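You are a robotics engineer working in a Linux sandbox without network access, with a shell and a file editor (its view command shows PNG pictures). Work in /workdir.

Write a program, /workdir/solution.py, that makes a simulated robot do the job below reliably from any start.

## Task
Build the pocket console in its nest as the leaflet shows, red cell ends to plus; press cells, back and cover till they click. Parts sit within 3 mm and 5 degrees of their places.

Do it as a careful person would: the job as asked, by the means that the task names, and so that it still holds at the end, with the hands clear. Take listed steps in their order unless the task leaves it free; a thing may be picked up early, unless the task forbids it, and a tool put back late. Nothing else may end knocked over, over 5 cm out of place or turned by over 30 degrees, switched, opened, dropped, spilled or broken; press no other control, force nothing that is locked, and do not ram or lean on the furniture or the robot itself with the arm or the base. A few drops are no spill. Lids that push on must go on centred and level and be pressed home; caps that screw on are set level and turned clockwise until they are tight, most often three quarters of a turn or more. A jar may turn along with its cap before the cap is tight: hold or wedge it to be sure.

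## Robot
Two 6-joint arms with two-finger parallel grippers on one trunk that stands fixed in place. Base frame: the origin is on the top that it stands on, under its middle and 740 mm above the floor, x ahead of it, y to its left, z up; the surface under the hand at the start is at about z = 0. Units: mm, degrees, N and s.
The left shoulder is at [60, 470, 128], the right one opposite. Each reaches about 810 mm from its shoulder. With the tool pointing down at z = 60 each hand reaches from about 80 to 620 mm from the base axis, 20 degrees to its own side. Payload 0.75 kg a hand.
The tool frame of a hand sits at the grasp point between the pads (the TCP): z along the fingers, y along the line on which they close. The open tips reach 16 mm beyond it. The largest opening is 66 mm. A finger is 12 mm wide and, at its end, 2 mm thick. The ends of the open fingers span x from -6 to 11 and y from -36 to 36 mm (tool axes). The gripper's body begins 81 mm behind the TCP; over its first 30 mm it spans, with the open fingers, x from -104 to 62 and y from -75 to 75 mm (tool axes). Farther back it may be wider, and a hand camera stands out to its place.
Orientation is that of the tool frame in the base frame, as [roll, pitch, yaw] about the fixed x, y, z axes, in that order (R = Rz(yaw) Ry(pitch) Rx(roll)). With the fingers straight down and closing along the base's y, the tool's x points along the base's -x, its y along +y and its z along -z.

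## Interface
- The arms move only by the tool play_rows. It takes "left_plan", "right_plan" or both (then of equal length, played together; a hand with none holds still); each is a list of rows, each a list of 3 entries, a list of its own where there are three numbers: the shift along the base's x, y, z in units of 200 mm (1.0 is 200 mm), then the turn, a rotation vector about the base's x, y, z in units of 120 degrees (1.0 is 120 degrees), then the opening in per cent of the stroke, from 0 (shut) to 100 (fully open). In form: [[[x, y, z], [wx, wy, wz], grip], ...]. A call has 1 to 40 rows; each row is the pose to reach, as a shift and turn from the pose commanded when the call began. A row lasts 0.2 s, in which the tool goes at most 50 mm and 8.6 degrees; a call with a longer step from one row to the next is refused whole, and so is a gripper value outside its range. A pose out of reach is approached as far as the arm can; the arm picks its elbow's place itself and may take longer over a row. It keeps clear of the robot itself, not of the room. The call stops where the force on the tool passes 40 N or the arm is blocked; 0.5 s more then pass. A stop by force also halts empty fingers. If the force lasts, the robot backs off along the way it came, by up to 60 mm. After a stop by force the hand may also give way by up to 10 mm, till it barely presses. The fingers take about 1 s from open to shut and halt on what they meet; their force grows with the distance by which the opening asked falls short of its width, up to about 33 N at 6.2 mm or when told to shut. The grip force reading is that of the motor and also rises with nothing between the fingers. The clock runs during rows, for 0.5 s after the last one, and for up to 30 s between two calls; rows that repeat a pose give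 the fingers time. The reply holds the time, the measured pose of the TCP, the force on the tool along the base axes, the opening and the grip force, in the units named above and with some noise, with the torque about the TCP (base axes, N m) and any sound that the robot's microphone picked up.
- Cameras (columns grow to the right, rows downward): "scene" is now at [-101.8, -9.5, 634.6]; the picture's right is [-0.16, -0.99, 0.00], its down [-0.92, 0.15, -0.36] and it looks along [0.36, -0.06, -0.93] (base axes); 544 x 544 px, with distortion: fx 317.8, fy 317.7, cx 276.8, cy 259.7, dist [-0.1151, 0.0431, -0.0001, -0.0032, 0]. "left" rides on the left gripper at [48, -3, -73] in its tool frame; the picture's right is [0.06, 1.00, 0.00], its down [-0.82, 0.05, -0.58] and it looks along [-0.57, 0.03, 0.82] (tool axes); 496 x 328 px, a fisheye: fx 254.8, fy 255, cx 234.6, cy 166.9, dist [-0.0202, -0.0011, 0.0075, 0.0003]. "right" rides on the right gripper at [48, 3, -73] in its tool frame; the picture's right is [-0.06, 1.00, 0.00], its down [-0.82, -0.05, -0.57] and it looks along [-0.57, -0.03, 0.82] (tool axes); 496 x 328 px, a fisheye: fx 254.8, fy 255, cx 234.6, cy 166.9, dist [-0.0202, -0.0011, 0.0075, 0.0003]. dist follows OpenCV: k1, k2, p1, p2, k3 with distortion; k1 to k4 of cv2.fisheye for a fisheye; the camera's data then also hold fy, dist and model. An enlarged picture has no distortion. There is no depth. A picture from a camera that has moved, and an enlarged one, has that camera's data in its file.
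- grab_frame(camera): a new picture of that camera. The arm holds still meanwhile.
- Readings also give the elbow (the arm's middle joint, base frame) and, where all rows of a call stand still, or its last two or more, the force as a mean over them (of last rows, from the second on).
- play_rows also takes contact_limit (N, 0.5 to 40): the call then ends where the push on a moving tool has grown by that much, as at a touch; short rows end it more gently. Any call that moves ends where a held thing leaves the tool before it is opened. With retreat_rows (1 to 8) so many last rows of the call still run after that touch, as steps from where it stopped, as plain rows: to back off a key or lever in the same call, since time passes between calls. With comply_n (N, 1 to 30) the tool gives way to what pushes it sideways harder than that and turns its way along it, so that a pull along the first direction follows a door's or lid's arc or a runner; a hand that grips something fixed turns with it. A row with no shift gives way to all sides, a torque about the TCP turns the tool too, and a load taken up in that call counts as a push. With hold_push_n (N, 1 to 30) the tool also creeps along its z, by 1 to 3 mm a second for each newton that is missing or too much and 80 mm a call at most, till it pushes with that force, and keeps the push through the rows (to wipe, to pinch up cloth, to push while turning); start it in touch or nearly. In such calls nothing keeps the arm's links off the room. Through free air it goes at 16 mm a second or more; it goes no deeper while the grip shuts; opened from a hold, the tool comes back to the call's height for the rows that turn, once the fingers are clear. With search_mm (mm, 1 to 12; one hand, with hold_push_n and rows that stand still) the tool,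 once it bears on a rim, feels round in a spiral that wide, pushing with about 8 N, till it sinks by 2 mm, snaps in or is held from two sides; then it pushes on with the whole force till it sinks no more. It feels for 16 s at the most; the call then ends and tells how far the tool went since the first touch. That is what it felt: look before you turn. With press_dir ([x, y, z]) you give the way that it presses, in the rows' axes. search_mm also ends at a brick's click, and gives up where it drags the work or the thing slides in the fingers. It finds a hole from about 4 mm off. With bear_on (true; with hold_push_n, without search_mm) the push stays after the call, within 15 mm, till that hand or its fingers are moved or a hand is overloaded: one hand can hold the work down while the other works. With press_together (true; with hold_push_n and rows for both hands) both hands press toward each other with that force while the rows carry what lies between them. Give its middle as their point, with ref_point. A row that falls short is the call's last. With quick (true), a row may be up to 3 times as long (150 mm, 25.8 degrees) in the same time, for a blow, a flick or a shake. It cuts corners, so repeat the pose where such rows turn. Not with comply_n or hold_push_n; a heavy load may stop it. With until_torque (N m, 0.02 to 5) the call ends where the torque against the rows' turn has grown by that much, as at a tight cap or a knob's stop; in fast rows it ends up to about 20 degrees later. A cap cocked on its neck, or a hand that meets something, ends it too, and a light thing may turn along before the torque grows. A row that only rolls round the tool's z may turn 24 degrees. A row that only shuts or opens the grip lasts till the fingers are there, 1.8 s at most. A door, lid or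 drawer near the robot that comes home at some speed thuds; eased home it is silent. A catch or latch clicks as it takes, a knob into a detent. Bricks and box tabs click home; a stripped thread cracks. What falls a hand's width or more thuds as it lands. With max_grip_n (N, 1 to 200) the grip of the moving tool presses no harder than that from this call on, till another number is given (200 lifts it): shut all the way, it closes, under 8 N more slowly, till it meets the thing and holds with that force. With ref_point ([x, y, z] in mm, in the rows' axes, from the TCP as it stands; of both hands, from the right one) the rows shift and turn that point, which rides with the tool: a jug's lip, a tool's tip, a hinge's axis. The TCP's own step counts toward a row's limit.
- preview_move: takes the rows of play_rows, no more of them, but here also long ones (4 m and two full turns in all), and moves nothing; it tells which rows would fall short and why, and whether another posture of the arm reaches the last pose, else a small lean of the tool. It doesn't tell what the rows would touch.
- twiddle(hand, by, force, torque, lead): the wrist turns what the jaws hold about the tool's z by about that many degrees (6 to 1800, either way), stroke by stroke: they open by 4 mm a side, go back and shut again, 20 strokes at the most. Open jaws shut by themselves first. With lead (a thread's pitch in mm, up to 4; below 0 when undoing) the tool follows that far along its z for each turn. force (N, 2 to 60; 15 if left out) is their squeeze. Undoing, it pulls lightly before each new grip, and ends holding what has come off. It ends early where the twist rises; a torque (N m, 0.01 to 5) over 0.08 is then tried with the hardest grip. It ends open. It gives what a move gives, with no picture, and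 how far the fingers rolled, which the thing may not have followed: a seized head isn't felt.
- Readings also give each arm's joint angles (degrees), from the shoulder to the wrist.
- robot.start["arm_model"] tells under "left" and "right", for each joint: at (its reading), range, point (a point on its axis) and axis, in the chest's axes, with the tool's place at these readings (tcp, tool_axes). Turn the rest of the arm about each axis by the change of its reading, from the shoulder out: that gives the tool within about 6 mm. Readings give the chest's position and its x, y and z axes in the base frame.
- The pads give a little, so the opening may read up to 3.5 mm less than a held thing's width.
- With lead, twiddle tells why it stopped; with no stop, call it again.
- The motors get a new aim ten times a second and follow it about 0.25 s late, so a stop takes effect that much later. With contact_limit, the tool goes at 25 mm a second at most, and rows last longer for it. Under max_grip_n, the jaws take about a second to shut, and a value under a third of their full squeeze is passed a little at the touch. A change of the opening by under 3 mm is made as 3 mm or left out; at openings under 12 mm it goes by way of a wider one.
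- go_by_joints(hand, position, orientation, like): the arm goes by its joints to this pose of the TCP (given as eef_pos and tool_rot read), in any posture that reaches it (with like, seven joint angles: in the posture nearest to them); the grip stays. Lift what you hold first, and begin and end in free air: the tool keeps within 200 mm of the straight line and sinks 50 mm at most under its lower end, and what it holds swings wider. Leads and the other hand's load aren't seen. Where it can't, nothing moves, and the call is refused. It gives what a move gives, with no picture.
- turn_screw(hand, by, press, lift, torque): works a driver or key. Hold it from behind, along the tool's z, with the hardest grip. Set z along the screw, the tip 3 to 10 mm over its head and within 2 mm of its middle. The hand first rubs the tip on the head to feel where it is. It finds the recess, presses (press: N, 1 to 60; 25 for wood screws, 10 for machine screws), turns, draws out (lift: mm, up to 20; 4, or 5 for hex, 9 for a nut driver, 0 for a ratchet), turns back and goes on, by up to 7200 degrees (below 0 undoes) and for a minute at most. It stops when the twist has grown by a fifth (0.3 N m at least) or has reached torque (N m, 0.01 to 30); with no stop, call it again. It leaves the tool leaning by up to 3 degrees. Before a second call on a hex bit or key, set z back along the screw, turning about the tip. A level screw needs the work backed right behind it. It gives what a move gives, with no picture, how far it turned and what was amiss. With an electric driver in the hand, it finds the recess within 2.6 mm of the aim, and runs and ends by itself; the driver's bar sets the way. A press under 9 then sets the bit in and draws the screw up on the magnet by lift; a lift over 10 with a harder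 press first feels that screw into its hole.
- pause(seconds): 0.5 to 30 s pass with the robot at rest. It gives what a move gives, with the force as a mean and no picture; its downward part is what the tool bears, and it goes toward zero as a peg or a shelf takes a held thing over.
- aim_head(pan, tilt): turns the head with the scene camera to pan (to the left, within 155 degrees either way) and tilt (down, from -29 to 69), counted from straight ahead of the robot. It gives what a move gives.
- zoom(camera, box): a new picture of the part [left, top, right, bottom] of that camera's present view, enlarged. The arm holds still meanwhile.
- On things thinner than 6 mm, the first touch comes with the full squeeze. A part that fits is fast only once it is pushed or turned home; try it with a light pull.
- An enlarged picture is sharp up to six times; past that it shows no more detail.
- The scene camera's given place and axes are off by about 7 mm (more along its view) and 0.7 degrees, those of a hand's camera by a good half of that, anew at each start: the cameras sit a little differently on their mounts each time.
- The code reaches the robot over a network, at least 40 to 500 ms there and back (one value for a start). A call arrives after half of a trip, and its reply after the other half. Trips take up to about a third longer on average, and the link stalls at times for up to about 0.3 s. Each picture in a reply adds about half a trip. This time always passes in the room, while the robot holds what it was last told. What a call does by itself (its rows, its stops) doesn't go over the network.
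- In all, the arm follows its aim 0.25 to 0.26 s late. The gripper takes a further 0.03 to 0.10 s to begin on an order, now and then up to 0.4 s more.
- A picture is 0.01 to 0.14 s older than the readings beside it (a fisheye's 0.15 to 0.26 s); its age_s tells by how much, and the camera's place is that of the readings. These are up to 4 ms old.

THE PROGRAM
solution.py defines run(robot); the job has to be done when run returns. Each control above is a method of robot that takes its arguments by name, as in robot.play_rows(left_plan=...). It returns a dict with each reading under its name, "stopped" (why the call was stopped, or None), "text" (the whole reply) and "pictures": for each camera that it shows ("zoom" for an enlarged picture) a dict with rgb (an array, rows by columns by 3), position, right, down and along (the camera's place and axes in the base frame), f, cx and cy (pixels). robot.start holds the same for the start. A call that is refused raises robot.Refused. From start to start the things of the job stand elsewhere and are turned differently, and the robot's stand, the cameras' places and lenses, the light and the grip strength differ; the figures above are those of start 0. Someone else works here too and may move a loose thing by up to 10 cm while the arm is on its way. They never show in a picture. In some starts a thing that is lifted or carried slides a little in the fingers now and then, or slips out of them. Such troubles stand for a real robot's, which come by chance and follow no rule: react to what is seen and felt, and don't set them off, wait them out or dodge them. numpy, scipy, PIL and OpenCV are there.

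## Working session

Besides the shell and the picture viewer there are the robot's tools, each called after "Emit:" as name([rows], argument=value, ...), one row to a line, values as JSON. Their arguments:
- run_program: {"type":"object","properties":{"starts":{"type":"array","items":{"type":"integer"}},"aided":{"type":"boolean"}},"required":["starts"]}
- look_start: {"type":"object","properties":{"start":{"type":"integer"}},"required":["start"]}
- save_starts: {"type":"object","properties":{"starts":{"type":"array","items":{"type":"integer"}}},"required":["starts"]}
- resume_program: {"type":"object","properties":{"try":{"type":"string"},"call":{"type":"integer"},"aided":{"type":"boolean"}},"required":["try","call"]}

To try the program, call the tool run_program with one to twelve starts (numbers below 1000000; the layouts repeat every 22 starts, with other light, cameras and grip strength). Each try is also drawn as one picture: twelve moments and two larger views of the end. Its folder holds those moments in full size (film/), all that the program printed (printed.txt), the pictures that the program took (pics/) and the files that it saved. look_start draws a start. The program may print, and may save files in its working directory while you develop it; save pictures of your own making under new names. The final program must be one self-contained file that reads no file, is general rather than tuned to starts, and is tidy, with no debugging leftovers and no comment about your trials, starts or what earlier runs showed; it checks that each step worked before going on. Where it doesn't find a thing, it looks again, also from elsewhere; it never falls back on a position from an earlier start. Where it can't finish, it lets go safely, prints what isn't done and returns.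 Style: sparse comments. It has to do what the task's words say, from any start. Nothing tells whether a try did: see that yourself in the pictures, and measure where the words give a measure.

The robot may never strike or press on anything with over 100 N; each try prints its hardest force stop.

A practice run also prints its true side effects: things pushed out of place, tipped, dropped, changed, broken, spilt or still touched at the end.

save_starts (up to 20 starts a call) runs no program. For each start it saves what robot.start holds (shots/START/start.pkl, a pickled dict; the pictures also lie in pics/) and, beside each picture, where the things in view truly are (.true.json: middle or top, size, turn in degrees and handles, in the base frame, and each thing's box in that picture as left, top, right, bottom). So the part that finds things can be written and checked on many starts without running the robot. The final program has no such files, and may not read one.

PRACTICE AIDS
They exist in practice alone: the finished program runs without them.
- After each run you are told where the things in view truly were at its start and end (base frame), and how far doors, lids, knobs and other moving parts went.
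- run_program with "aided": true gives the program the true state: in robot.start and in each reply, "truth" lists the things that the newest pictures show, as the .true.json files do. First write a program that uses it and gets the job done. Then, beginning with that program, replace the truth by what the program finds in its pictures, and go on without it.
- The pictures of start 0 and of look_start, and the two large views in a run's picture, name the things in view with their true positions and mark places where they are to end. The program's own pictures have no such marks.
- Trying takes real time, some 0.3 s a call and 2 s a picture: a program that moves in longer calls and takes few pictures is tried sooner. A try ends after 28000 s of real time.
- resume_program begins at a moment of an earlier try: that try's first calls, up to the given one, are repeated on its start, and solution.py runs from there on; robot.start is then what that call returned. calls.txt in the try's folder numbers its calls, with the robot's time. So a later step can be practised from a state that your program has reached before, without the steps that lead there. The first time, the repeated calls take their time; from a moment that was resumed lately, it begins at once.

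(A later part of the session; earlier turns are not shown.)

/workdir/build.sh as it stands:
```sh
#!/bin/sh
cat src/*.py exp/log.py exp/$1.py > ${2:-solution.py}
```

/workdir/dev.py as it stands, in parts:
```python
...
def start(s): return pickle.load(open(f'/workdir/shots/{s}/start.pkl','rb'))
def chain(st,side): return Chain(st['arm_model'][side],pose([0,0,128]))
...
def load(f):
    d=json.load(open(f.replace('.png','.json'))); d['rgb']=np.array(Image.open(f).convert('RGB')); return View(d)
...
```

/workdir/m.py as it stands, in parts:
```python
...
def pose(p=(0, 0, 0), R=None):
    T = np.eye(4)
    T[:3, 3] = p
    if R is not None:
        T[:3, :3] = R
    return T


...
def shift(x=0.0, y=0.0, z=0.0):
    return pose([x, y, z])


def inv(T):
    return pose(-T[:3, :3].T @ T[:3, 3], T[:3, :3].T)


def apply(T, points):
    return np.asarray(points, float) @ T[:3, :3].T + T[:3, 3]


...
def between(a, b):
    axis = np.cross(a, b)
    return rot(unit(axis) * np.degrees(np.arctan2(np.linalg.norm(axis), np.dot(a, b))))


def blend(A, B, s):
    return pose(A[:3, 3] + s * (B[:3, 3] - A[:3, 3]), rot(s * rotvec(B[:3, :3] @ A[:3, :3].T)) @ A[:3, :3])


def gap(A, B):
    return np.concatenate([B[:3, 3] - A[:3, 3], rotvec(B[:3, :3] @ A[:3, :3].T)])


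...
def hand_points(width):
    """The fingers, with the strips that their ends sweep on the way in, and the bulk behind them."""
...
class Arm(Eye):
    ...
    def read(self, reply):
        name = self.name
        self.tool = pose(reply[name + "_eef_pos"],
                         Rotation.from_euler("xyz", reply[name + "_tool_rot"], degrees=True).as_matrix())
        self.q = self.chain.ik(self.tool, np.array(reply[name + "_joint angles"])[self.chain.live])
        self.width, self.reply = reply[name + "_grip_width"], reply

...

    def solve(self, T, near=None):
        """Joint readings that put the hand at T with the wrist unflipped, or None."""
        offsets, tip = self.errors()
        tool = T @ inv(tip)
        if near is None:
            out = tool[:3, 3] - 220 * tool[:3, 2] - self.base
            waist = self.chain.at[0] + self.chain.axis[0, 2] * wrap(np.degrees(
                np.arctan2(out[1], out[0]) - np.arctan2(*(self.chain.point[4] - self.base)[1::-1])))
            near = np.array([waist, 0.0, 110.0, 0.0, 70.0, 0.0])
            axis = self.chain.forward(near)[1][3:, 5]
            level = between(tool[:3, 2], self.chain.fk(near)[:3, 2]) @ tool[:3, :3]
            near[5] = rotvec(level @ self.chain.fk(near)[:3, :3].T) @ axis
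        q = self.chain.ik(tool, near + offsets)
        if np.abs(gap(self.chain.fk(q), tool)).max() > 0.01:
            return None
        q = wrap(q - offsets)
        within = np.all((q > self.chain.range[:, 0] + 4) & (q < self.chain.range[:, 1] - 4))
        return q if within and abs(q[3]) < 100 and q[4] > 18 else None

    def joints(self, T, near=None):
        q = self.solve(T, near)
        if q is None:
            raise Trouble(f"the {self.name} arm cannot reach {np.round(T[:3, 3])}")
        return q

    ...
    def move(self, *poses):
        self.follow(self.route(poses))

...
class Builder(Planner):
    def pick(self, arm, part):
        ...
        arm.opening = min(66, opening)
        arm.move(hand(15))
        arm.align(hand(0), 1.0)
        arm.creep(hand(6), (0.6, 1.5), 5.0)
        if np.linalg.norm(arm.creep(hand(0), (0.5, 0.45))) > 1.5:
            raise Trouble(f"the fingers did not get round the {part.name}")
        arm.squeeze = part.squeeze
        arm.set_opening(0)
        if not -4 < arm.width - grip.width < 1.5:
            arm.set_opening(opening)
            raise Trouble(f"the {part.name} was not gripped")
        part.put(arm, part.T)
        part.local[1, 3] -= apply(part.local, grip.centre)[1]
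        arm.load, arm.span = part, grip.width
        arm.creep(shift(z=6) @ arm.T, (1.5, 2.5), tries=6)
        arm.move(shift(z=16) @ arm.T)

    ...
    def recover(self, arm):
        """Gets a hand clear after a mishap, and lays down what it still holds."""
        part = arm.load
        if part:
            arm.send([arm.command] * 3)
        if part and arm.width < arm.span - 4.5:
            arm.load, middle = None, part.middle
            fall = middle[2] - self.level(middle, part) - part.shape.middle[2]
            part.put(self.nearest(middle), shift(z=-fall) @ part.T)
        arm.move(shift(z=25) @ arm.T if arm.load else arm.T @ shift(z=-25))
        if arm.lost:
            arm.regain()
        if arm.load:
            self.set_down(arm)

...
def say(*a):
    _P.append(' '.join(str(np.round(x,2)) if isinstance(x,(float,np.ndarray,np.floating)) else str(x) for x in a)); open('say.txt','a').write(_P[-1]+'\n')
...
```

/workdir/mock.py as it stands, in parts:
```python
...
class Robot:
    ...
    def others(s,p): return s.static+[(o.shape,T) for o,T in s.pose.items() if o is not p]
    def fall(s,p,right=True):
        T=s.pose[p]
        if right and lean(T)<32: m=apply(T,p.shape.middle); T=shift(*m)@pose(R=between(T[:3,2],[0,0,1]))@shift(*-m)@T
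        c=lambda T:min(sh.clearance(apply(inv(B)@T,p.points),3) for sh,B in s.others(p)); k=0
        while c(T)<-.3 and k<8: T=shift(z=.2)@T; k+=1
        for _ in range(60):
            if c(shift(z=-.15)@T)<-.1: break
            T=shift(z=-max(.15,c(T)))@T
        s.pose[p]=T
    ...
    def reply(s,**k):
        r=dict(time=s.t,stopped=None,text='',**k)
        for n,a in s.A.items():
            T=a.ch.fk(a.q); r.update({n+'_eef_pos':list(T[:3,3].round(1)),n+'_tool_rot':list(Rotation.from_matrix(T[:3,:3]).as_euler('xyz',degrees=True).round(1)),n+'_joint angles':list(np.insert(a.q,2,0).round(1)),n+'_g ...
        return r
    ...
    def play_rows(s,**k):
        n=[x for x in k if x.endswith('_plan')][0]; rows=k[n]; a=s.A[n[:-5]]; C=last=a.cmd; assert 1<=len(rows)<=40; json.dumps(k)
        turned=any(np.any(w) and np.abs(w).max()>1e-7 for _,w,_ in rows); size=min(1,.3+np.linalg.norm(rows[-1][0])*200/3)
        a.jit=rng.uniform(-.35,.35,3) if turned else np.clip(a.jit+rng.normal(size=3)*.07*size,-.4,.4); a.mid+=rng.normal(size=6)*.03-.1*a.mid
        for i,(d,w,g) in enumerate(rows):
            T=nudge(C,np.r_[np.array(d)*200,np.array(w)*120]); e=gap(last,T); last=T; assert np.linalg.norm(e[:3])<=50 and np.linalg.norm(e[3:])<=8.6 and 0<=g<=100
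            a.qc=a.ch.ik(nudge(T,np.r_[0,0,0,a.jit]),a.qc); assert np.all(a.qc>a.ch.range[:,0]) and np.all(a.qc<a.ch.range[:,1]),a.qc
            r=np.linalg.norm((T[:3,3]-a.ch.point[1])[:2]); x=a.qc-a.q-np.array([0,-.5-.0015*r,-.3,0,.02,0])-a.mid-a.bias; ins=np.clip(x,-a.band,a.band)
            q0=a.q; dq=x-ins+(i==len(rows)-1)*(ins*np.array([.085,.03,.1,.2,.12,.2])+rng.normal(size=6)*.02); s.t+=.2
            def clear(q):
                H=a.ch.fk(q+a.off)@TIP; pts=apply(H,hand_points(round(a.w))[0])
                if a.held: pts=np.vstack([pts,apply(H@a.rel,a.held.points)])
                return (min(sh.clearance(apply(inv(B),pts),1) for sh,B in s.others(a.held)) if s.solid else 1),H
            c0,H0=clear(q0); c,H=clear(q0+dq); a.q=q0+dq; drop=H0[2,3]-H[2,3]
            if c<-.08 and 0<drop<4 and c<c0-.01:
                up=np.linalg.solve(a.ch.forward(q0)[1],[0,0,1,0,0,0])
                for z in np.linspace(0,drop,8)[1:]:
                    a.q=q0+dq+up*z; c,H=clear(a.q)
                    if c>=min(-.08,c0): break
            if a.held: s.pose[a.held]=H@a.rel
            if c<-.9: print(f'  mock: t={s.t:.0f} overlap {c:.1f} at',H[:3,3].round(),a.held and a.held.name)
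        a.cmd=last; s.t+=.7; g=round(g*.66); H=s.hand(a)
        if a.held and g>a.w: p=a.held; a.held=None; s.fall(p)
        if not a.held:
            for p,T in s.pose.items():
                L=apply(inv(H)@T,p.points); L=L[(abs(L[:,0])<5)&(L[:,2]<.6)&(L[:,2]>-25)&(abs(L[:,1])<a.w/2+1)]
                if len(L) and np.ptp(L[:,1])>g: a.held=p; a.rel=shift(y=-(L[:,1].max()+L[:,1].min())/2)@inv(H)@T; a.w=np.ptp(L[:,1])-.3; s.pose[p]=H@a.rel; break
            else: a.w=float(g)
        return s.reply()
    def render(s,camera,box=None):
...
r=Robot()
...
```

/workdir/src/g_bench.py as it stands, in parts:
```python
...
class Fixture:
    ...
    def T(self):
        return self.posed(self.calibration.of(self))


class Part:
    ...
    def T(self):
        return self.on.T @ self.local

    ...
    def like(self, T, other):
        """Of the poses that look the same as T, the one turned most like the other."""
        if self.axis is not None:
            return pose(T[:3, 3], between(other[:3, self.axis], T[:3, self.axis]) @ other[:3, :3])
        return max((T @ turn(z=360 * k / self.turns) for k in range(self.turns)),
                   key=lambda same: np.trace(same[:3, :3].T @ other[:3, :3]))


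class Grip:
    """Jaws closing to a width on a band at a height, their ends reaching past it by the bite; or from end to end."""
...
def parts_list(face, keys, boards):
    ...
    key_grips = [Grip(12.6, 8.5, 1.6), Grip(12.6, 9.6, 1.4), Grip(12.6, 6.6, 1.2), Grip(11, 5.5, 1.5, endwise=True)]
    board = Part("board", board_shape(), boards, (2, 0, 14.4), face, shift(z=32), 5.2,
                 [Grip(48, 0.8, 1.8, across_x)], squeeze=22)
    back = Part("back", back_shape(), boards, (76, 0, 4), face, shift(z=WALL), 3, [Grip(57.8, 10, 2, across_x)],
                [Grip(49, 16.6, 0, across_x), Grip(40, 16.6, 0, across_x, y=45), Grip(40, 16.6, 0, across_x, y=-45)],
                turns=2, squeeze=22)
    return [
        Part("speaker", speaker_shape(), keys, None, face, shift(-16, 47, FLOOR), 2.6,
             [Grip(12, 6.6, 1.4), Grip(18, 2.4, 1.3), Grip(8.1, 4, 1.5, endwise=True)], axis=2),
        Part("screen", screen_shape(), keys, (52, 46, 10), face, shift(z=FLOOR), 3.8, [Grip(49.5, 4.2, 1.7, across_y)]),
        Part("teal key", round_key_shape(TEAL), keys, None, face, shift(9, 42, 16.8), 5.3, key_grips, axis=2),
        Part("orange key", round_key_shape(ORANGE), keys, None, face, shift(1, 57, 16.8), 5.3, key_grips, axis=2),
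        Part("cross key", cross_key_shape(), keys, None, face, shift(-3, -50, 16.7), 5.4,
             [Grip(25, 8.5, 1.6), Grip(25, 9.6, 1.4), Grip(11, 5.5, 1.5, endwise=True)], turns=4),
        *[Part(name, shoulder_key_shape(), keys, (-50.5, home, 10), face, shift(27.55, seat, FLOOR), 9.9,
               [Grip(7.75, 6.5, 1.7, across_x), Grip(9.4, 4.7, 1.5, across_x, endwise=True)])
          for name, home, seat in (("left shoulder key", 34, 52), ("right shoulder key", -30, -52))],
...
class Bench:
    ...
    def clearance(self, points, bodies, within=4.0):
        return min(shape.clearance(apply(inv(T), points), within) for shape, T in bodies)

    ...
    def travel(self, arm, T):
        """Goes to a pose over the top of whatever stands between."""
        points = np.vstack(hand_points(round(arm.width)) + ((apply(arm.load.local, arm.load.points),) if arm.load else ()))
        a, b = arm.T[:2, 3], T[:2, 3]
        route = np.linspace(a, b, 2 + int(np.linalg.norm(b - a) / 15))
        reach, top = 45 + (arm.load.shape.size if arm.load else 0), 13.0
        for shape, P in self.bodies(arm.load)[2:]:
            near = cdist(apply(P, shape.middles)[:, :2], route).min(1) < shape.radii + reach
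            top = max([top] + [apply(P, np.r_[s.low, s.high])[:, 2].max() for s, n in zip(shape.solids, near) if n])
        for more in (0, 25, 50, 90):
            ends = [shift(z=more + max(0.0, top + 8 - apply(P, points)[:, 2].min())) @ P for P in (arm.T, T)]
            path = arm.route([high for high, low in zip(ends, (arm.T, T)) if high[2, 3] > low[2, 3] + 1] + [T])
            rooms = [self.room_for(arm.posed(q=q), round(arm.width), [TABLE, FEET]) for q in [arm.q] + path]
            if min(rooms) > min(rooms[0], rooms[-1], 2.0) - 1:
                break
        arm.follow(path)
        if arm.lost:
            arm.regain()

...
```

```bash
cd /workdir; python - <<'EOF'
m=open('mock.py').read()
m=m.replace("""        T=s.pose[p]
        if right and lean""","""        T=s.pose[p]
        if right:
            goal=(s.pose[p.base] if p.base in s.pose else p.base.T)@p.seat; d=gap(goal,p.like(T,goal))
            if np.linalg.norm(d[:2])<1.3 and abs(d[2])<3 and np.linalg.norm(d[3:])<25: s.pose[p]=p.like(goal,T); return
        if right and lean""")
m=m.replace("if c<-.08 and 0<drop<4 and c<c0-.01:","if c<-.08 and drop>0 and (drop<4 or c0<.3) and c<c0-.01:\n                click=click or drop>15")
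m=m.replace("        turned=any(","        click=False; turned=any(")
m=m.replace("            else: a.w=float(g)\n        return s.reply()","            else: a.w=float(g)\n        r=s.reply(); r['text']='click'*click; return r")
m=m.replace("if c<-.9: print(f'  mock: t={s.t:.0f} overlap {c:.1f} at',H[:3,3].round(),a.held and a.held.name)","if c<-1.2: print(f'  mock: t={s.t:.0f} overlap {c:.1f} at',H[:3,3].round(),a.held and a.held.name,[k for k,(sh,B) in enumerate(s.others(a.held)) if sh.clearance(apply(inv(B)@H,hand_points(round(a.w))[0]),1)<-1])")
m=m.replace("(L[:,2]<.6)","(L[:,2]<.1)")
open('mock.py','w').write(m)
s=open('src/f_arm.py').read()
s=s.replace('''    def solve(self, T, near=None):
        """Joint readings that put the hand at T with the wrist unflipped, or None."""''','''    def solve(self, T, near=None, margin=8):
        """Joint readings that put the hand at T with the wrist unflipped, or None."""''')
s=s.replace('''        within = np.all((q > self.chain.range[:, 0] + 4) & (q < self.chain.range[:, 1] - 4))
        return q if within and abs(q[3]) < 100 and q[4] > 18 else None
''','''        within = np.all((q > self.chain.range[:, 0] + margin) & (q < self.chain.range[:, 1] - margin))
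        return q if within and abs(q[3]) < 110 - 2 * margin and min(q[2], q[4]) > 6 + 2 * margin else None

    def above(self, T, height):
        """The pose that much higher, set more upright where the arm's reach asks for it."""
        upright = pose(T[:3, 3], between(T[:3, 2], [0, 0, -1.0]) @ T[:3, :3])
        poses = [shift(z=height) @ blend(T, upright, s) for s in (0, 0.3, 0.6, 1)]
        return next((P for P in poses if self.solve(P, margin=3) is not None), poses[0])
''')
s=s.replace("        q = self.solve(T, near)\n        if q is None:\n            raise","        q = self.solve(T, near, margin=2)\n        if q is None:\n            raise")
open('src/f_arm.py','w').write(s)
s=open('src/g_bench.py').read()
s=s.replace("ends = [shift(z=more + max(0.0, top + 8 - apply(P, points)[:, 2].min())) @ P for P in (arm.T, T)]","ends = [arm.above(P, more + max(0.0, top + 8 - apply(P, points)[:, 2].min())) for P in (arm.T, T)]")
s=s.replace("Grip(12, 6.6, 1.4)","Grip(12, 6.7, 1.3)")
open('src/g_bench.py','w').write(s)
s=open('src/j_job.py').read()
s=s.replace("arm.move(shift(z=25) @ arm.T if arm.load else arm.T @ shift(z=-25))","arm.move(arm.above(arm.T, 25) if arm.load else arm.above(arm.T @ shift(z=-12), 15))")
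s=s.replace("if not -4 < arm.width - grip.width < 1.5:","if not -4 < arm.width - grip.width < 2:")
open('src/j_job.py','w').write(s)
EOF
python - <<'EOF'
import pickle,numpy as np
st=pickle.load(open('/workdir/shots/0/start.pkl','rb')); print(st['arm_model']['right']['range'],st['arm_model']['right']['at'])
EOF
./build.sh e0 m.py; (OMP_NUM_THREADS=1 timeout 570 python mock.py 0 m.py > mock0.txt 2>&1 &) ; OMP_NUM_THREADS=1 timeout 560 python mock.py 7 m.py 2>&1 | tail -8; head -8 mock0.txt; tail -4 mock0.txt; grep "fit_in\|!!" mockrun/7/say.txt | cut -c1-170; tail -5 mockrun/7/say.txt
```

```text
[[-175.0, 175.0], [-104.0, 70.0], [0.0, 0.0], [2.0, 178.0], [-175.0, 175.0], [-105.0, 126.0], [-175.0, 175.0]] [36.78, -7.93, 0.0, 81.95, -0.04, 106.5, 36.62]
CRASH
sim 82 real 18
speaker [ 0.  -0.1  0.1  0.5  0.4  0. ]; CRASH
sim 87 real 17
speaker [-1.   0.4  1.6  0.5  6.   0. ]; CRASH
sim 87 real 17
speaker [-1.   0.4  1.6  0.5  6.   0. ];   77+3  #30    sink <157.4 16.3 27.6 l170> [3] -> !! can't multiply sequence by non-int of type 'numpy.bool'
  58+22 #30   seat right <-16.0 47.0 22.0 l0> [16] -> !! can't multiply sequence by non-int of type 'numpy.bool'
   0+80 #30  attempt speaker [42] -> !! can't multiply sequence by non-int of type 'numpy.bool'
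   0+80 #30 fit_in speaker [42] -> !! can't multiply sequence by non-int of type 'numpy.bool'
    builder.fit_in(todo[0])
  File "/workdir/m.py", line 1804, in fit_in
  File "/workdir/mock.py", line 92, in play_rows
    r=s.reply(); r['text']='click'*click; return r
                           ~~~~~~~^~~~~~
TypeError: can't multiply sequence by non-int of type 'numpy.bool'
```

```bash
cd /workdir; sed -i "s/'click'\*click/'click'*bool(click)/" mock.py; (OMP_NUM_THREADS=1 timeout 570 python mock.py 0 m.py > mock0.txt 2>&1 &) ; OMP_NUM_THREADS=1 timeout 560 python mock.py 7 m.py 2>&1 | tail -8; head -8 mock0.txt; tail -4 mock0.txt; grep "fit_in\|!!" mockrun/7/say.txt | cut -c1-170; tail -5 mockrun/7/say.txt
```

```text
  mock: t=1639 overlap -1.3 at [156. -37.  39.] near cell []
  mock: t=1640 overlap -1.5 at [156. -38.  38.] near cell []
  mock: t=1640 overlap -1.5 at [156. -37.  38.] near cell []
  mock: t=1641 overlap -1.4 at [156. -36.  38.] near cell []
Stopped because the near cell does not stay in its seat. Not fitted: near cell, back, cover.
sim 1652 real 288
speaker [0. 0. 0. 0. 0. 0.]; screen [0. 0. 0. 0. 0. 0.]; teal key [0. 0. 0. 0. 0. 0.]; orange key [0. 0. 0. 0. 0. 0.]; cross key [0. 0. 0. 0. 0. 0.]; left shoulder key [0. 0. 0. 0. 0. 0.]; right shoulder key [0. 0. 0. 0. 0. 0.]; oval pad [0. 0. 0. 0. 0. 0.]; round pad [0. 0. 0. 0. 0. 0.]; board [0. 0. 0. 0. 0. 0.]; far cell [ 0.3  0.4 -0.  -0.   0.  -0.2]; near cell [ 4.   0.3  4.7  0.   0.  -0.3];   mock: t=200 overlap -1.4 at [169. -32.  25.] None [7]
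  mock: t=201 overlap -1.3 at [169. -32.  25.] None [7]
  mock: t=881 overlap -1.3 at [181. -33.  39.] far cell []
  mock: t=881 overlap -1.5 at [180. -34.  39.] far cell []
  mock: t=882 overlap -1.8 at [180. -35.  38.] far cell []
  mock: t=883 overlap -2.0 at [180. -36.  38.] far cell []
  mock: t=883 overlap -2.3 at [179. -37.  38.] far cell []
  mock: t=884 overlap -2.2 at [181. -36.  38.] far cell []
  mock: t=1339 overlap -1.4 at [182. -30.  38.] far cell []
Stopped because the far cell does not stay in its seat. Not fitted: far cell, near cell, back, cover.
sim 1439 real 254
speaker [0. 0. 0. 0. 0. 0.]; screen [0. 0. 0. 0. 0. 0.]; teal key [0. 0. 0. 0. 0. 0.]; orange key [0. 0. 0. 0. 0. 0.]; cross key [ 0.  0.  0.  0.  0. -0.]; left shoulder key [0. 0. 0. 0. 0. 0.]; right shoulder key [0. 0. 0. 0. 0. 0.]; oval pad [0. 0. 0. 0. 0. 0.]; round pad [0. 0. 0. 0. 0. 0.]; board [ 0.3  1.8  1.5 -0.   0.  -0.3]; far cell [ 0.7 -1.1  5.2  0.  -0.  -0.5];    0+94 #34 fit_in speaker [51] -> None
  94+67 #45 fit_in screen [50] -> None
 161+75 #66 fit_in teal key [39] -> None
 236+85 #87 fit_in orange key [46] -> None
 321+64 #108fit_in cross key [37] -> None
 386+51 #119fit_in left shoulder key [38] -> None
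 437+60 #130fit_in right shoulder key [46] -> None
 497+41 #141fit_in oval pad [28] -> None
 538+54 #152fit_in round pad [39] -> None
 592+121#174fit_in board [83] -> None
 714+164#214fit_in far cell [110] -> None
 877+772#400fit_in near cell [469] -> !! the near cell does not stay in its seat
1649    #399   obs right face 0.85 134 [-0.06 -0.1   0.54 -0.12  0.55 -0.07]
1643+5  #400  sits right near cell [2] -> False
     SITS near cell False [-1.07 -0.12  0.46 -3.3   0.   -0.36] [np.float64(0.24), np.float64(0.3)]
1556+93 #400 attempt near cell [57] -> False
 877+772#400fit_in near cell [469] -> !! the near cell does not stay in its seat
```

```bash
cd /workdir; awk '/fit_in far cell/{f=1} f' mockrun/7/say.txt | head -42 | cut -c1-150
```

```text
 714+164#214fit_in far cell [110] -> None
 881+0  #214   choose_grasp left near cell [0] -> (grip10/0 <0.0 0.0 -2.0 l180> 18)
 886    #215   obs left board tray 0.85 176 [-0.19  0.53  0.37 -0.33 -0.47  0.13]
 886+0  #216   measure left near cell [0] -> Fit(1.00,222)
 887+0  #216   align <51.5 194.1 12.8 l180> [0] -> None
 887+6  #216   creep <51.5 194.2 18.8 l180> [5] -> [-0.04 -0.15  0.18]
 893+3  #216   creep <51.5 194.1 12.8 l180> [3] -> [ 0.11 -0.12 -0.38]
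 897+2  #216   creep <50.9 194.0 19.3 l179> [2] -> [-0.26  0.16  1.08]
 881+20 #216  pick left near cell [14] -> None
 901+0  #217  measure left near cell [0] -> Fit(1.00,168)
     in hand moved [-0.15  0.01  0.22 -0.    0.04 -0.04] width 9.72
 906    #218   obs left face 0.92 93 [-0.19  0.1   0.09 -0.11 -0.33 -0.07]
 906+0  #219   measure left board [0] -> Fit(0.90,283)
 906+0  #220   measure left near cell [0] -> Fit(0.96,160)
     in hand moved [ 0.01  0.02 -0.05 -0.    0.03 -0.04] width 9.72
 908+0  #220   align <157.0 -30.3 38.0 l179> [0] -> None
 908+3  #220   creep <157.0 -30.3 50.0 l179> [3] -> [ 0.31 -0.49 -1.16]
 911    #221   obs left face 0.95 85 [-0.13  0.18 -0.04 -0.24 -0.48 -0.11]
 911+0  #222   measure left board [0] -> Fit(0.94,285)
 911+0  #223   measure left near cell [0] -> Fit(0.89,142)
     in hand moved [-0.02 -0.01  0.06 -0.   -0.12 -0.02] width 9.72
 911+4  #223   creep <157.0 -30.3 47.7 l180> [4] -> [ 0.04  0.07 -0.27]
 916+10 #223   sink <157.0 -30.3 38.0 l180> [9] -> 0.23
 928+2  #223    creep <157.3 -29.3 46.9 l179> [2] -> [0.24 0.74 1.39]
 926+6  #223   let_go left board [5] -> None
 901+31 #223  seat left <-13.0 0.0 7.3 l0> [23] -> None
 934    #224   obs left face 0.93 158 [-0.07  0.1   0.09  0.14 -0.37  0.09]
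 937    #226   obs left face 0.9 147 [-0.04 -0.16  0.13 -0.27 -0.19  0.07]
 932+5  #227  sits left near cell [2] -> True
     SITS near cell True [ 0.1   0.2   0.19  0.33  0.   -0.11] [np.float64(0.85), np.float64(0.95)]
 941+4  #227   creep <157.0 -30.0 47.0 l180> [4] -> [-0.04 -0.03  0.19]
 945+4  #227   sink <157.0 -30.0 41.5 l180> [4] -> 3.33
     push 4 [-0.49  1.57 -0.01  0.67  0.13  0.31] z 44.8 f [0 0 0] False
     push 4 [-0.62  3.11 -3.84  1.04  0.28 -0.44] z 40.95 f [0 0 0] False
     TEXT click
     push 4 [-0.28  2.83 -0.2   1.32  0.18  0.91] z 40.76 f [0 0 0] True
     TEXT click
     push -12 [ 0.3  -6.03 -1.83 -2.95 -0.37 -0.55] z 38.93 f [0 0 0] True
 937+20 #227  press left near cell [14] -> None
 958    #228   obs left face 0.84 118 [-0.83 -0.09  0.41  0.2  -0.95  0.04]
 962    #230   obs left face 0.87 123 [ 0.09 -0.22  0.46  0.18  0.42  0.03]
 957+5  #231  sits left near cell [2] -> False
```

```bash
cd /workdir; ./build.sh e0
```

```text
(no output)
```

Emit:
run_program(starts=[0,4,7,17])

```text
start 0: the program ran to its end; ended at 1587 s after 2203 calls; force stops 1, the hardest at 40 N; side effects: none; picture: runs/018_start0/film.png
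truly, at the start (base frame, mm): screen module middle [192.0, -219.0, 14.0], turned -90.0 degrees; small speaker middle [95.0, -337.0, 8.0], turned 138.0 degrees; cross keycap middle [139.0, -371.0, 8.0], turned -45.0 degrees; round orange keycap middle [59.0, -238.0, 10.0], turned 62.0 degrees; round teal keycap middle [86.0, -182.0, 10.0], turned -112.0 degrees; shoulder keycap middle [90.0, -231.0, 15.0], turned -90.0 degrees; shoulder keycap middle [90.0, -295.0, 15.0], turned -90.0 degrees; round contact pad middle [194.0, -325.0, 13.0], turned -90.0 degrees; oval contact pad middle [138.0, -323.0, 13.0], turned -90.0 degrees; console main board middle [145.0, 195.0, 20.0], turned -94.0 degrees; small cell middle [84.0, 153.0, 14.0], turned -94.0 degrees; small cell middle [52.0, 155.0, 14.0], turned -94.0 degrees; console back middle [219.0, 190.0, 12.0], turned -94.0 degrees; battery cover middle [75.0, 246.0, 15.0], turned -94.0 degrees; pocket console leaflet middle [428.0, 59.0, 133.0], turned -94.0 degrees; console face middle [170.0, -30.0, 29.0], turned -90.0 degrees
truly, at the end (base frame, mm): screen module middle [171.0, -30.0, 26.0], turned -90.0 degrees; small speaker middle [155.0, 17.0, 26.0], turned 59.0 degrees; cross keycap middle [139.0, -371.0, 8.0], turned -45.0 degrees; round orange keycap middle [172.0, 27.0, 23.0], turned 53.0 degrees; round teal keycap middle [180.0, 12.0, 23.0], turned -118.0 degrees; shoulder keycap middle [90.0, -231.0, 15.0], turned -90.0 degrees; shoulder keycap middle [90.0, -295.0, 15.0], turned -90.0 degrees; round contact pad middle [194.0, -325.0, 13.0], turned -90.0 degrees; oval contact pad middle [138.0, -323.0, 13.0], turned -90.0 degrees; console main board middle [145.0, 195.0, 20.0], turned -94.0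 degrees; small cell middle [84.0, 153.0, 14.0], turned -94.0 degrees; small cell middle [52.0, 155.0, 14.0], turned -94.0 degrees; console back middle [219.0, 190.0, 12.0], turned -94.0 degrees; battery cover middle [75.0, 246.0, 15.0], turned -94.0 degrees; key tray middle [140.0, -265.0, 15.0], turned -90.0 degrees; board tray middle [143.0, 195.0, 15.0], turned -94.0 degrees
Stopped because the right arm fell short. Not fitted: cross key, left shoulder key, right shoulder key, oval pad, round pad, board, far cell, near cell, back, cover.

start 4: the program ran to its end; ended at 1846 s after 1322 calls; force stops 0; side effects: none; picture: runs/018_start4/film.png
truly, at the start (base frame, mm): screen module middle [192.0, -219.0, 14.0], turned -90.0 degrees; small speaker middle [58.0, -172.0, 14.0], turned 23.0 degrees; cross keycap middle [98.0, -162.0, 10.0], turned -178.0 degrees; round orange keycap middle [239.0, -180.0, 6.0], turned 92.0 degrees; round teal keycap middle [195.0, -297.0, 10.0], turned 91.0 degrees; shoulder keycap middle [90.0, -231.0, 15.0], turned -90.0 degrees; shoulder keycap middle [90.0, -295.0, 15.0], turned -90.0 degrees; round contact pad middle [194.0, -325.0, 13.0], turned -90.0 degrees; oval contact pad middle [138.0, -323.0, 13.0], turned -90.0 degrees; console main board middle [140.0, 185.0, 20.0], turned -93.0 degrees; small cell middle [80.0, 143.0, 14.0], turned -93.0 degrees; small cell middle [48.0, 145.0, 14.0], turned -93.0 degrees; console back middle [214.0, 181.0, 12.0], turned -93.0 degrees; battery cover middle [69.0, 236.0, 15.0], turned -93.0 degrees; pocket console leaflet middle [430.0, 20.0, 133.0], turned -87.0 degrees; console face middle [170.0, -30.0, 29.0], turned -90.0 degrees
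truly, at the end (base frame, mm): screen module middle [163.0, -30.0, 30.0], turned -88.0 degrees; small speaker middle [146.0, 16.0, 33.0], turned 24.0 degrees; cross keycap middle [101.0, -198.0, 10.0], turned -8.0 degrees; round orange keycap middle [162.0, 26.0, 29.0], turned -157.0 degrees; round teal keycap middle [171.0, 12.0, 28.0], turned -127.0 degrees; shoulder keycap middle [89.0, -230.0, 15.0], turned -90.0 degrees; shoulder keycap middle [89.0, -294.0, 15.0], turned -90.0 degrees; round contact pad middle [193.0, -323.0, 13.0], turned -90.0 degrees; oval contact pad middle [137.0, -322.0, 13.0], turned -90.0 degrees; console main board middle [140.0, 185.0, 20.0], turned -93.0 degrees; small cell middle [80.0, 143.0, 14.0], turned -93.0 degrees; small cell middle [48.0, 145.0, 14.0], turned -93.0 degrees; console back middle [214.0, 181.0, 12.0], turned -93.0 degrees; battery cover middle [69.0, 236.0, 15.0], turned -93.0 degrees; key tray middle [139.0, -264.0, 15.0], turned -90.0 degrees; yellow cloth middle [289.0, 487.0, 16.0], its own corners [[265.0, 555.0, 1.0], [214.0, 472.0, 1.0], [344.0, 367.0, 1.0], [384.0, 545.0, 1.0]], 34% lying open
Stopped because the face is not made out. Not fitted: cross key, left shoulder key, right shoulder key, oval pad, round pad, board, far cell, near cell, back, cover.

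start 7: the program ran to its end; ended at 1835 s after 1698 calls; force stops 0; side effects: none; picture: runs/018_start7/film.png
truly, at the start (base frame, mm): screen module middle [192.0, -219.0, 14.0], turned -90.0 degrees; small speaker middle [111.0, -178.0, 12.0], turned 36.0 degrees; cross keycap middle [57.0, -213.0, 14.0], turned 53.0 degrees; round orange keycap middle [239.0, -187.0, 6.0], turned -69.0 degrees; round teal keycap middle [65.0, -290.0, 10.0], turned -79.0 degrees; shoulder keycap middle [90.0, -231.0, 15.0], turned -90.0 degrees; shoulder keycap middle [90.0, -295.0, 15.0], turned -90.0 degrees; round contact pad middle [194.0, -325.0, 13.0], turned -90.0 degrees; oval contact pad middle [138.0, -323.0, 13.0], turned -90.0 degrees; console main board middle [151.0, 212.0, 20.0], turned -107.0 degrees; small cell middle [82.0, 185.0, 14.0], turned -107.0 degrees; small cell middle [52.0, 195.0, 14.0], turned -107.0 degrees; console back middle [227.0, 172.0, 12.0], turned 78.0 degrees; battery cover middle [94.0, 278.0, 15.0], turned -107.0 degrees; pocket console leaflet middle [426.0, -77.0, 133.0], turned -92.0 degrees; console face middle [170.0, -30.0, 29.0], turned -90.0 degrees
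truly, at the end (base frame, mm): screen module middle [170.0, -30.0, 26.0], turned -90.0 degrees; small speaker middle [154.0, 17.0, 26.0], turned -17.0 degrees; cross keycap middle [167.0, -80.0, 23.0], turned 90.0 degrees; round orange keycap middle [171.0, 27.0, 23.0], turned -174.0 degrees; round teal keycap middle [179.0, 12.0, 23.0], turned -7.0 degrees; shoulder keycap middle [110.0, -262.0, 9.0], turned -90.0 degrees; shoulder keycap middle [89.0, -295.0, 15.0], turned -90.0 degrees; round contact pad middle [194.0, -325.0, 13.0], turned -90.0 degrees; oval contact pad middle [138.0, -323.0, 13.0], turned -90.0 degrees; console main board middle [151.0, 212.0, 20.0], turned -107.0 degrees; small cell middle [82.0, 185.0, 14.0], turned -107.0 degrees; small cell middle [52.0, 195.0, 14.0], turned -107.0 degrees; console back middle [227.0, 172.0, 12.0], turned 78.0 degrees; battery cover middle [94.0, 278.0, 15.0], turned -107.0 degrees; key tray middle [140.0, -265.0, 15.0], turned -90.0 degrees; board tray middle [149.0, 213.0, 15.0], turned -107.0 degrees
Stopped because there is no way to take hold of the left shoulder key. Not fitted: left shoulder key, right shoulder key, oval pad, round pad, board, far cell, near cell, back, cover.

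start 17: the program ran to its end; ended at 451 s after 346 calls; force stops 0; side effects: none; picture: runs/018_start17/film.png
truly, at the start (base frame, mm): screen module middle [192.0, -219.0, 14.0], turned -90.0 degrees; small speaker middle [65.0, -349.0, 11.0], turned -17.0 degrees; cross keycap middle [69.0, -187.0, 10.0], turned 8.0 degrees; round orange keycap middle [188.0, -159.0, 6.0], turned -12.0 degrees; round teal keycap middle [112.0, -186.0, 10.0], turned -180.0 degrees; shoulder keycap middle [90.0, -231.0, 15.0], turned -90.0 degrees; shoulder keycap middle [90.0, -295.0, 15.0], turned -90.0 degrees; round contact pad middle [194.0, -325.0, 13.0], turned -90.0 degrees; oval contact pad middle [138.0, -323.0, 13.0], turned -90.0 degrees; console main board middle [134.0, 199.0, 20.0], turned -100.0 degrees; small cell middle [69.0, 163.0, 14.0], turned -100.0 degrees; small cell middle [38.0, 168.0, 14.0], turned -100.0 degrees; console back middle [207.0, 186.0, 12.0], turned -100.0 degrees; battery cover middle [69.0, 256.0, 15.0], turned -100.0 degrees; pocket console leaflet middle [429.0, -36.0, 133.0], turned -93.0 degrees; console face middle [170.0, -30.0, 29.0], turned -90.0 degrees
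truly, at the end (base frame, mm): screen module middle [192.0, -219.0, 14.0], turned -90.0 degrees; small speaker middle [65.0, -349.0, 11.0], turned -17.0 degrees; cross keycap middle [69.0, -187.0, 10.0], turned 8.0 degrees; round orange keycap middle [188.0, -159.0, 6.0], turned -12.0 degrees; round teal keycap middle [112.0, -186.0, 10.0], turned -180.0 degrees; shoulder keycap middle [90.0, -231.0, 15.0], turned -90.0 degrees; shoulder keycap middle [90.0, -295.0, 15.0], turned -90.0 degrees; round contact pad middle [194.0, -325.0, 13.0], turned -90.0 degrees; oval contact pad middle [138.0, -323.0, 13.0], turned -90.0 degrees; console main board middle [134.0, 199.0, 20.0], turned -100.0 degrees; small cell middle [69.0, 163.0, 14.0], turned -100.0 degrees; small cell middle [38.0, 168.0, 14.0], turned -100.0 degrees; console back middle [207.0, 186.0, 12.0], turned -100.0 degrees; battery cover middle [69.0, 256.0, 15.0], turned -100.0 degrees; key tray middle [140.0, -265.0, 15.0], turned -90.0 degrees; board tray middle [132.0, 199.0, 15.0], turned -100.0 degrees
Stopped because there is no way to take hold of the speaker. Not fitted: speaker, screen, teal key, orange key, cross key, left shoulder key, right shoulder key, oval pad, round pad, board, far cell, near cell, back, cover.
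```

```bash
cd /workdir; cat > lg.sh <<'EOF'
#!/bin/sh
# lg.sh run t0 t1 [pattern to drop]
awk -v a=$2 -v b=$3 '{t=$1+0; if ($0 ~ /^ {0,3}[0-9]+[+ ]/) cur=t; if (cur>=a && cur<=b) print}' runs/$1/say.txt | grep -v "${4:-zzzz}" | sed 's/np.float64//g; s/  */ /g' | cut -c1-150
EOF
chmod +x lg.sh; for s in 0 4 7 17; do echo "== $s"; grep "fit_in\|!!\|SITS\|EXTRA\|TEXT\|feel" runs/018_start$s/say.txt | grep -v " attempt \| seat right\| pick right.*no way" | sed 's/np.float64//g; s/  */ /g' | cut -c1-130 | awk '{k=$0; sub(/^ *[0-9]+\+[0-9]+ *#[0-9]+/,"",k); sub(/\[[0-9 .-]*\]/,"",k); if (n[k]++<2) print}' | head -32; done
```

```text
== 0
 74+0 #23 choose_grasp right speaker [0] -> !! there is no way to take hold of the speaker
 132+0 #23 choose_grasp right speaker [0] -> !! there is no way to take hold of the speaker
 EXTRA {'stops so far': '1, the hardest at 40 N'} stopped in row 2 (right hand): the force on the tool passed its limit at 40 N (t
 240+1 #25 creep <101.1 -337.5 16.8 l171> [1] -> !! the right arm was stopped: stopped in row 2 (right hand): the force on the too
 186+56 #25 pick right speaker [14] -> !! the right arm was stopped: stopped in row 2 (right hand): the force on the tool passed i
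 EXTRA {'stops so far': '1, the hardest at 40 N'} None
 EXTRA {'stops so far': '1, the hardest at 40 N'} None
 SITS speaker True [ 0.36 1.14 -0.17 0.22 -0.15 0. ] [(0.96), (0.95)]
 0+478#42 fit_in speaker [80] -> None
 SITS screen True [ 0.52 -0.19 -0. 0.28 -0.96 0.04] [(0.81), (0.82)]
 478+83 #53 fit_in screen [49] -> None
 SITS teal key True [-0.53 0.16 -0.11 0.48 -0.09 -0. ] [(0.71), (0.81)]
 560+115#74 fit_in teal key [54] -> None
 774+23 #91 feel <178.2 28.0 24.5 l176> [18] -> <176.9 27.3 24.5 l176>
 SITS orange key True [ 0.21 0.63 0.18 1.42 0.12 -0. ] [(0.64), (0.84)]
 675+152#95 fit_in orange key [73] -> None
 833+7 #101 study cross key [ 145.26 -371.57 10.24] [1] -> !! the right hand has no view of [ 145. -371. 10.]
 840+10 #103 study cross key [ 133.26 -367.97 10.24] [1] -> !! the right hand has no view of [ 145. -371. 13.]
 917+7 #126 calibrate left [1] -> !! the left fingers were not made out
 917+7 #126 study cross key [170.8 212.21 10.49] [1] -> !! the left fingers were not made out
 923+8 #129 calibrate left [2] -> !! the left fingers were not made out
 923+8 #129 study cross key [169.6 189.41 10.49] [2] -> !! the left fingers were not made out
 935+6 #132 study cross key [ 146.48 -369.77 10.18] [1] -> !! the right hand has no view of [ 146. -371. 10.]
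 954+6 #135 study cross key [ 145.46 -371.72 10.19] [1] -> !! the right hand has no view of [ 145. -371. 10.]
1141+0 #177 study cross key [134.29 -68.83 10.15] [0] -> !! the right arm cannot reach [157. 32. 255.]
 827+333#180 locate cross key [48] -> !! the left fingers were not made out
1191+0 #190 choose_grasp right cross key [0] -> !! there is no way to take hold of the cross key
1244+0 #190 choose_grasp right cross key [0] -> !! there is no way to take hold of the cross key
1290+40 #192 pick right cross key [2] -> !! the right arm fell short
1500+81 #200 pick right cross key [42] -> !! the fingers did not get round the cross key
1581+2 #200 recover right [1] -> !! the right arm fell short
 827+756#200fit_in cross key [109] -> !! the right arm fell short
== 4
 SITS speaker True [-0.03 -0.16 1.22 0.05 -0.04 0. ] [(0.95), (0.95)]
 0+133#34 fit_in speaker [50] -> None
 SITS screen True [-0.07 0.16 0.47 0.32 -0.36 -0.14] [(0.83), (0.81)]
 133+77 #45 fit_in screen [47] -> None
 387+9 #72 feel <181.3 12.5 23.6 l179> [7] -> <181.5 11.4 23.6 l179>
 SITS teal key True [-0.6 0.69 -0.17 0.69 -0.03 0. ] [(0.7), (0.82)]
 210+214#76 fit_in teal key [105] -> None
 452+46 #88 pick right orange key [24] -> !! the fingers did not get round the orange key
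 524+48 #96 pick right orange key [24] -> !! the fingers did not get round the orange key
 671+6 #109 feel <174.8 24.4 24.2 l177> [5] -> <174.5 24.9 24.2 l177>
 SITS orange key True [ 0.49 -0.54 -0.14 -1.3 -0.6 0. ] [(0.85), (0.84)]
 424+284#113fit_in orange key [120] -> None
 808+22 #130 feel <169.9 -80.2 22.4 l169> [18] -> None
 874+22 #134 feel <169.9 -80.0 21.8 l169> [18] -> None
 928+22 #138 feel <169.9 -80.0 21.4 l169> [18] -> None
1049+11 #152 feel <170.2 -78.7 22.8 l177> [9] -> <170.7 -78.9 22.8 l177>
1112+22 #156 feel <169.1 -78.5 24.0 l173> [18] -> None
1182+22 #160 feel <167.9 -78.2 23.9 l174> [18] -> None
1318+22 #174 feel <166.6 -79.3 24.1 l179> [18] -> None
 708+1133#231fit_in cross key [670] -> !! the face is not made out
== 7
 SITS speaker True [-0.35 0.37 0.05 -0.04 -0.02 -0. ] [(0.97), (0.95)]
 0+118#34 fit_in speaker [61] -> None
 SITS screen True [-0.24 0.24 0.3 -0.3 -0.88 -0.05] [(0.79), (0.78)]
 118+47 #45 fit_in screen [32] -> None
 SITS teal key True [-0.48 0.21 -0.02 0.39 -0.07 -0. ] [(0.75), (0.74)]
 165+75 #66 fit_in teal key [43] -> None
 SITS orange key True [-0.2 0.84 -0.04 0.99 -0.08 -0. ] [(0.87), (0.88)]
 240+101#87 fit_in orange key [49] -> None
 474+1 #114 feel <175.2 -75.9 23.9 l177> [1] -> <175.6 -75.3 23.9 l177>
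 SITS cross key False [ 0.37 1.4 -1.31 1.14 1.11 0.49] [(0.31), (0.32)]
 549+18 #131 feel <175.2 -74.5 23.8 l177> [18] -> None
 588+18 #135 feel <175.1 -74.5 24.2 l178> [18] -> None
 633+18 #139 feel <175.0 -74.4 24.5 l178> [18] -> None
 740+16 #153 feel <175.4 -77.5 23.0 l177> [16] -> <174.6 -75.6 23.0 l177>
 794+18 #157 feel <176.0 -77.8 23.3 l176> [18] -> None
 840+18 #161 feel <175.3 -77.9 22.7 l175> [18] -> None
 952+18 #175 feel <175.5 -75.6 24.0 l179> [18] -> None
 990+18 #179 feel <175.4 -76.0 23.9 l178> [18] -> None
1028+18 #183 feel <175.5 -76.3 24.0 l179> [18] -> None
1142+18 #197 feel <175.0 -75.5 24.2 l180> [18] -> None
1200+16 #201 feel <174.9 -75.5 23.6 l178> [16] -> <175.4 -74.5 23.6 l178>
1257+18 #205 feel <175.1 -75.5 22.9 l179> [18] -> None
1373+18 #219 feel <174.8 -76.2 23.4 l179> [18] -> None
1432+15 #223 feel <174.9 -76.1 23.9 l176> [15] -> <175.6 -75.2 23.9 l176>
1483+18 #227 feel <174.8 -76.3 23.5 l175> [18] -> None
 SITS cross key True [-0.29 -0.59 0.89 -1.28 0.22 1.59] [(0.78), (0.76)]
 342+1271#245fit_in cross key [972] -> None
1658+18 #252 feel <205.5 27.3 27.3 l176> [18] -> None
1705+18 #256 feel <205.5 25.8 28.0 l175> [18] -> None
1747+18 #260 feel <205.9 25.7 27.9 l171> [18] -> None
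1817+0 #267 choose_grasp right left shoulder key [0] -> !! there is no way to take hold of the left shoulder key
1821+0 #267 choose_grasp right left shoulder key [0] -> !! there is no way to take hold of the left shoulder key
== 17
 16+31 #19 study speaker [ 71.31 -340.99 9.82] [7] -> !! the right hand has no view of [ 69. -349. 8.]
 214+12 #74 study speaker [ 68.08 -348.04 10.2 ] [2] -> !! the right hand has no view of [ 69. -349. 10.]
 363+0 #110 study speaker [ 338.04 -131.65 10.39] [0] -> !! the right hand has no view of [ 338. -132. 10.]
 366+0 #111 study speaker [339.04 -71.65 10.39] [0] -> !! the right hand has no view of [339. -72. 10.]
 0+366#111 locate speaker [65] -> !! the right arm cannot reach [205. 28. 225.]
 373+7 #117 study speaker [ 70.57 -349.78 10.33] [1] -> !! the right hand has no view of [ 69. -348. 11.]
 425+0 #133 choose_grasp right speaker [0] -> !! there is no way to take hold of the speaker
 431+0 #133 choose_grasp right speaker [0] -> !! there is no way to take hold of the speaker
 0+445#133fit_in speaker [82] -> !! there is no way to take hold of the speaker
```

```bash
cd /workdir; for s in 0 4 7 17; do ls -l --time-style=full-iso runs/018_start$s/{say.txt,log.pkl,film.png} | awk '{print $7,$9}'; ls -l --time-style=full-iso runs/018_start$s/pics | sed -n '2p;$p' | awk '{print $7,$9}'; done; head -3 runs/018_start4/calls.txt; for s in 0 2 7 17; do ls -l --time-style=full-iso runs/016_start$s/film.png | awk '{print $6,$7,$9}'; tail -1 runs/016_start$s/calls.txt | cut -c1-60; done; ls -l --time-style=full-iso runs/015*/film.png; nproc; uptime
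```

```text
00:00:00.000000000 runs/018_start0/film.png
02:39:15.216222771 runs/018_start0/log.pkl
02:39:15.188222770 runs/018_start0/say.txt
00:00:00.000000000 000_left.json
00:00:00.000000000 997_zoom.png
00:00:00.000000000 runs/018_start4/film.png
03:05:04.048288098 runs/018_start4/log.pkl
03:05:01.002729855 runs/018_start4/say.txt
00:00:00.000000000 000_left.json
00:00:00.000000000 995_zoom.png
00:00:00.000000000 runs/018_start7/film.png
03:33:16.896359500 runs/018_start7/log.pkl
03:33:13.987706512 runs/018_start7/say.txt
00:00:00.000000000 000_left.json
00:00:00.000000000 989_zoom.png
00:00:00.000000000 runs/018_start17/film.png
02:15:37.236162963 runs/018_start17/log.pkl
02:15:33.970417830 runs/018_start17/say.txt
00:00:00.000000000 000_left.json
00:00:00.000000000 376_zoom.png
1 1.2 s aim_head
2 1.6 s grab_frame
3 2.2 s grab_frame
1970-01-01 00:00:00.000000000 runs/016_start0/film.png
388 583.1 s play_rows
1970-01-01 00:00:00.000000000 runs/016_start2/film.png
382 425.3 s play_rows
1970-01-01 00:00:00.000000000 runs/016_start7/film.png
383 473.2 s play_rows
1970-01-01 00:00:00.000000000 runs/016_start17/film.png
577 793.9 s play_rows
-rw-r--r-- 1 agent agent 1020942 1970-01-01 00:00:00.000000000 +0000 runs/015_start17/film.png
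2
 03:34:15 up  4:46,  0 users,  load average: 0.08, 0.03, 0.00
```

```bash
cd /workdir; ./lg.sh 018_start4 708 935 "obs\|measure" | head -60
```

```text
 708+6 #116 look_round [1] -> None
 714+18 #123 study cross key [ 100.33 -159.69 9.45] [3] -> True
 708+25 #123 locate cross key [4] -> None
 732+0 #123 choose_grasp right cross key [0] -> (grip25/9.6 <0.2 -0.0 8.2 l170> 33)
 752+0 #125 align <100.2 -159.6 11.7 l146> [0] -> None
 752+4 #125 creep <101.1 -156.4 16.7 l146> [3] -> [ 0.17 -0.65 -0.81]
 755+2 #125 creep <100.2 -159.6 11.7 l146> [2] -> [-0.09 0.05 -0.54]
 760+2 #125 creep <100.1 -160.5 16.8 l146> [2] -> [0.18 1.45 1.88]
 732+31 #125 pick right cross key [11] -> None
 in hand moved [ 0.09 -0.2 -0.37 0.13 0.13 -0.26] width 23.8
 in hand moved [ 0.42 0.05 -0.54 0.6 -1.49 0.11] width 23.8
 774+0 #128 align <169.3 -80.0 22.5 l168> [0] -> None
 774+4 #128 creep <169.3 -80.0 31.4 l168> [3] -> [ 0.3 -0.08 -0.35]
 in hand moved [-0.17 -0.02 -0.02 -1.02 0.22 -0.41] width 23.8
 778+26 #130 creep <169.9 -80.2 29.0 l169> [20] -> [-0. 0.41 0.6 ]
 803+5 #130 sink <169.9 -80.2 22.4 l169> [4] -> 5.15
 808+22 #130 feel <169.9 -80.2 22.4 l169> [18] -> None
 830+2 #130 creep <169.9 -80.2 34.8 l169> [2] -> [-0.18 0.02 2.36]
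 in hand moved [ 0.23 0.09 -0.59 0.14 -0.73 -0.18] width 23.8
 839+0 #132 align <169.8 -80.0 21.9 l168> [0] -> None
 839+2 #132 creep <169.8 -80.0 30.8 l168> [2] -> [-0.01 -0.11 -0.7 ]
 in hand moved [-0.11 -0.03 -0.04 -0.86 0.86 -0.31] width 23.8
 841+26 #134 creep <169.9 -80.0 28.4 l169> [20] -> [0.38 0.09 0.61]
 867+6 #134 sink <169.9 -80.0 21.8 l169> [5] -> 5.19
 874+22 #134 feel <169.9 -80.0 21.8 l169> [18] -> None
 896+4 #134 creep <169.9 -80.0 34.2 l169> [3] -> [ 0.13 -0.67 0.7 ]
 in hand moved [ 0.16 0.07 -0.55 0.07 -1.22 -0.2 ] width 23.8
 906+0 #136 align <169.9 -79.9 21.3 l168> [0] -> None
 906+4 #136 creep <169.9 -79.9 30.2 l168> [3] -> [ 0.38 0.23 -0.2 ]
 in hand moved [-0.12 -0.06 0.07 -0.94 1.49 -0.61] width 23.8
 909+14 #138 creep <169.9 -80.0 28.0 l169> [10] -> [-0.05 -0.13 0.69]
 923+5 #138 sink <169.9 -80.0 21.4 l169> [4] -> 5.28
 928+22 #138 feel <169.9 -80.0 21.4 l169> [18] -> None
 764+188#138 seat right <-3.0 -50.0 16.7 l0> [138] -> !! the cross key does not go into its seat
 708+244#138 attempt cross key [153] -> !! the cross key does not go into its seat
 708+1133#231fit_in cross key [670] -> !! the face is not made out
```

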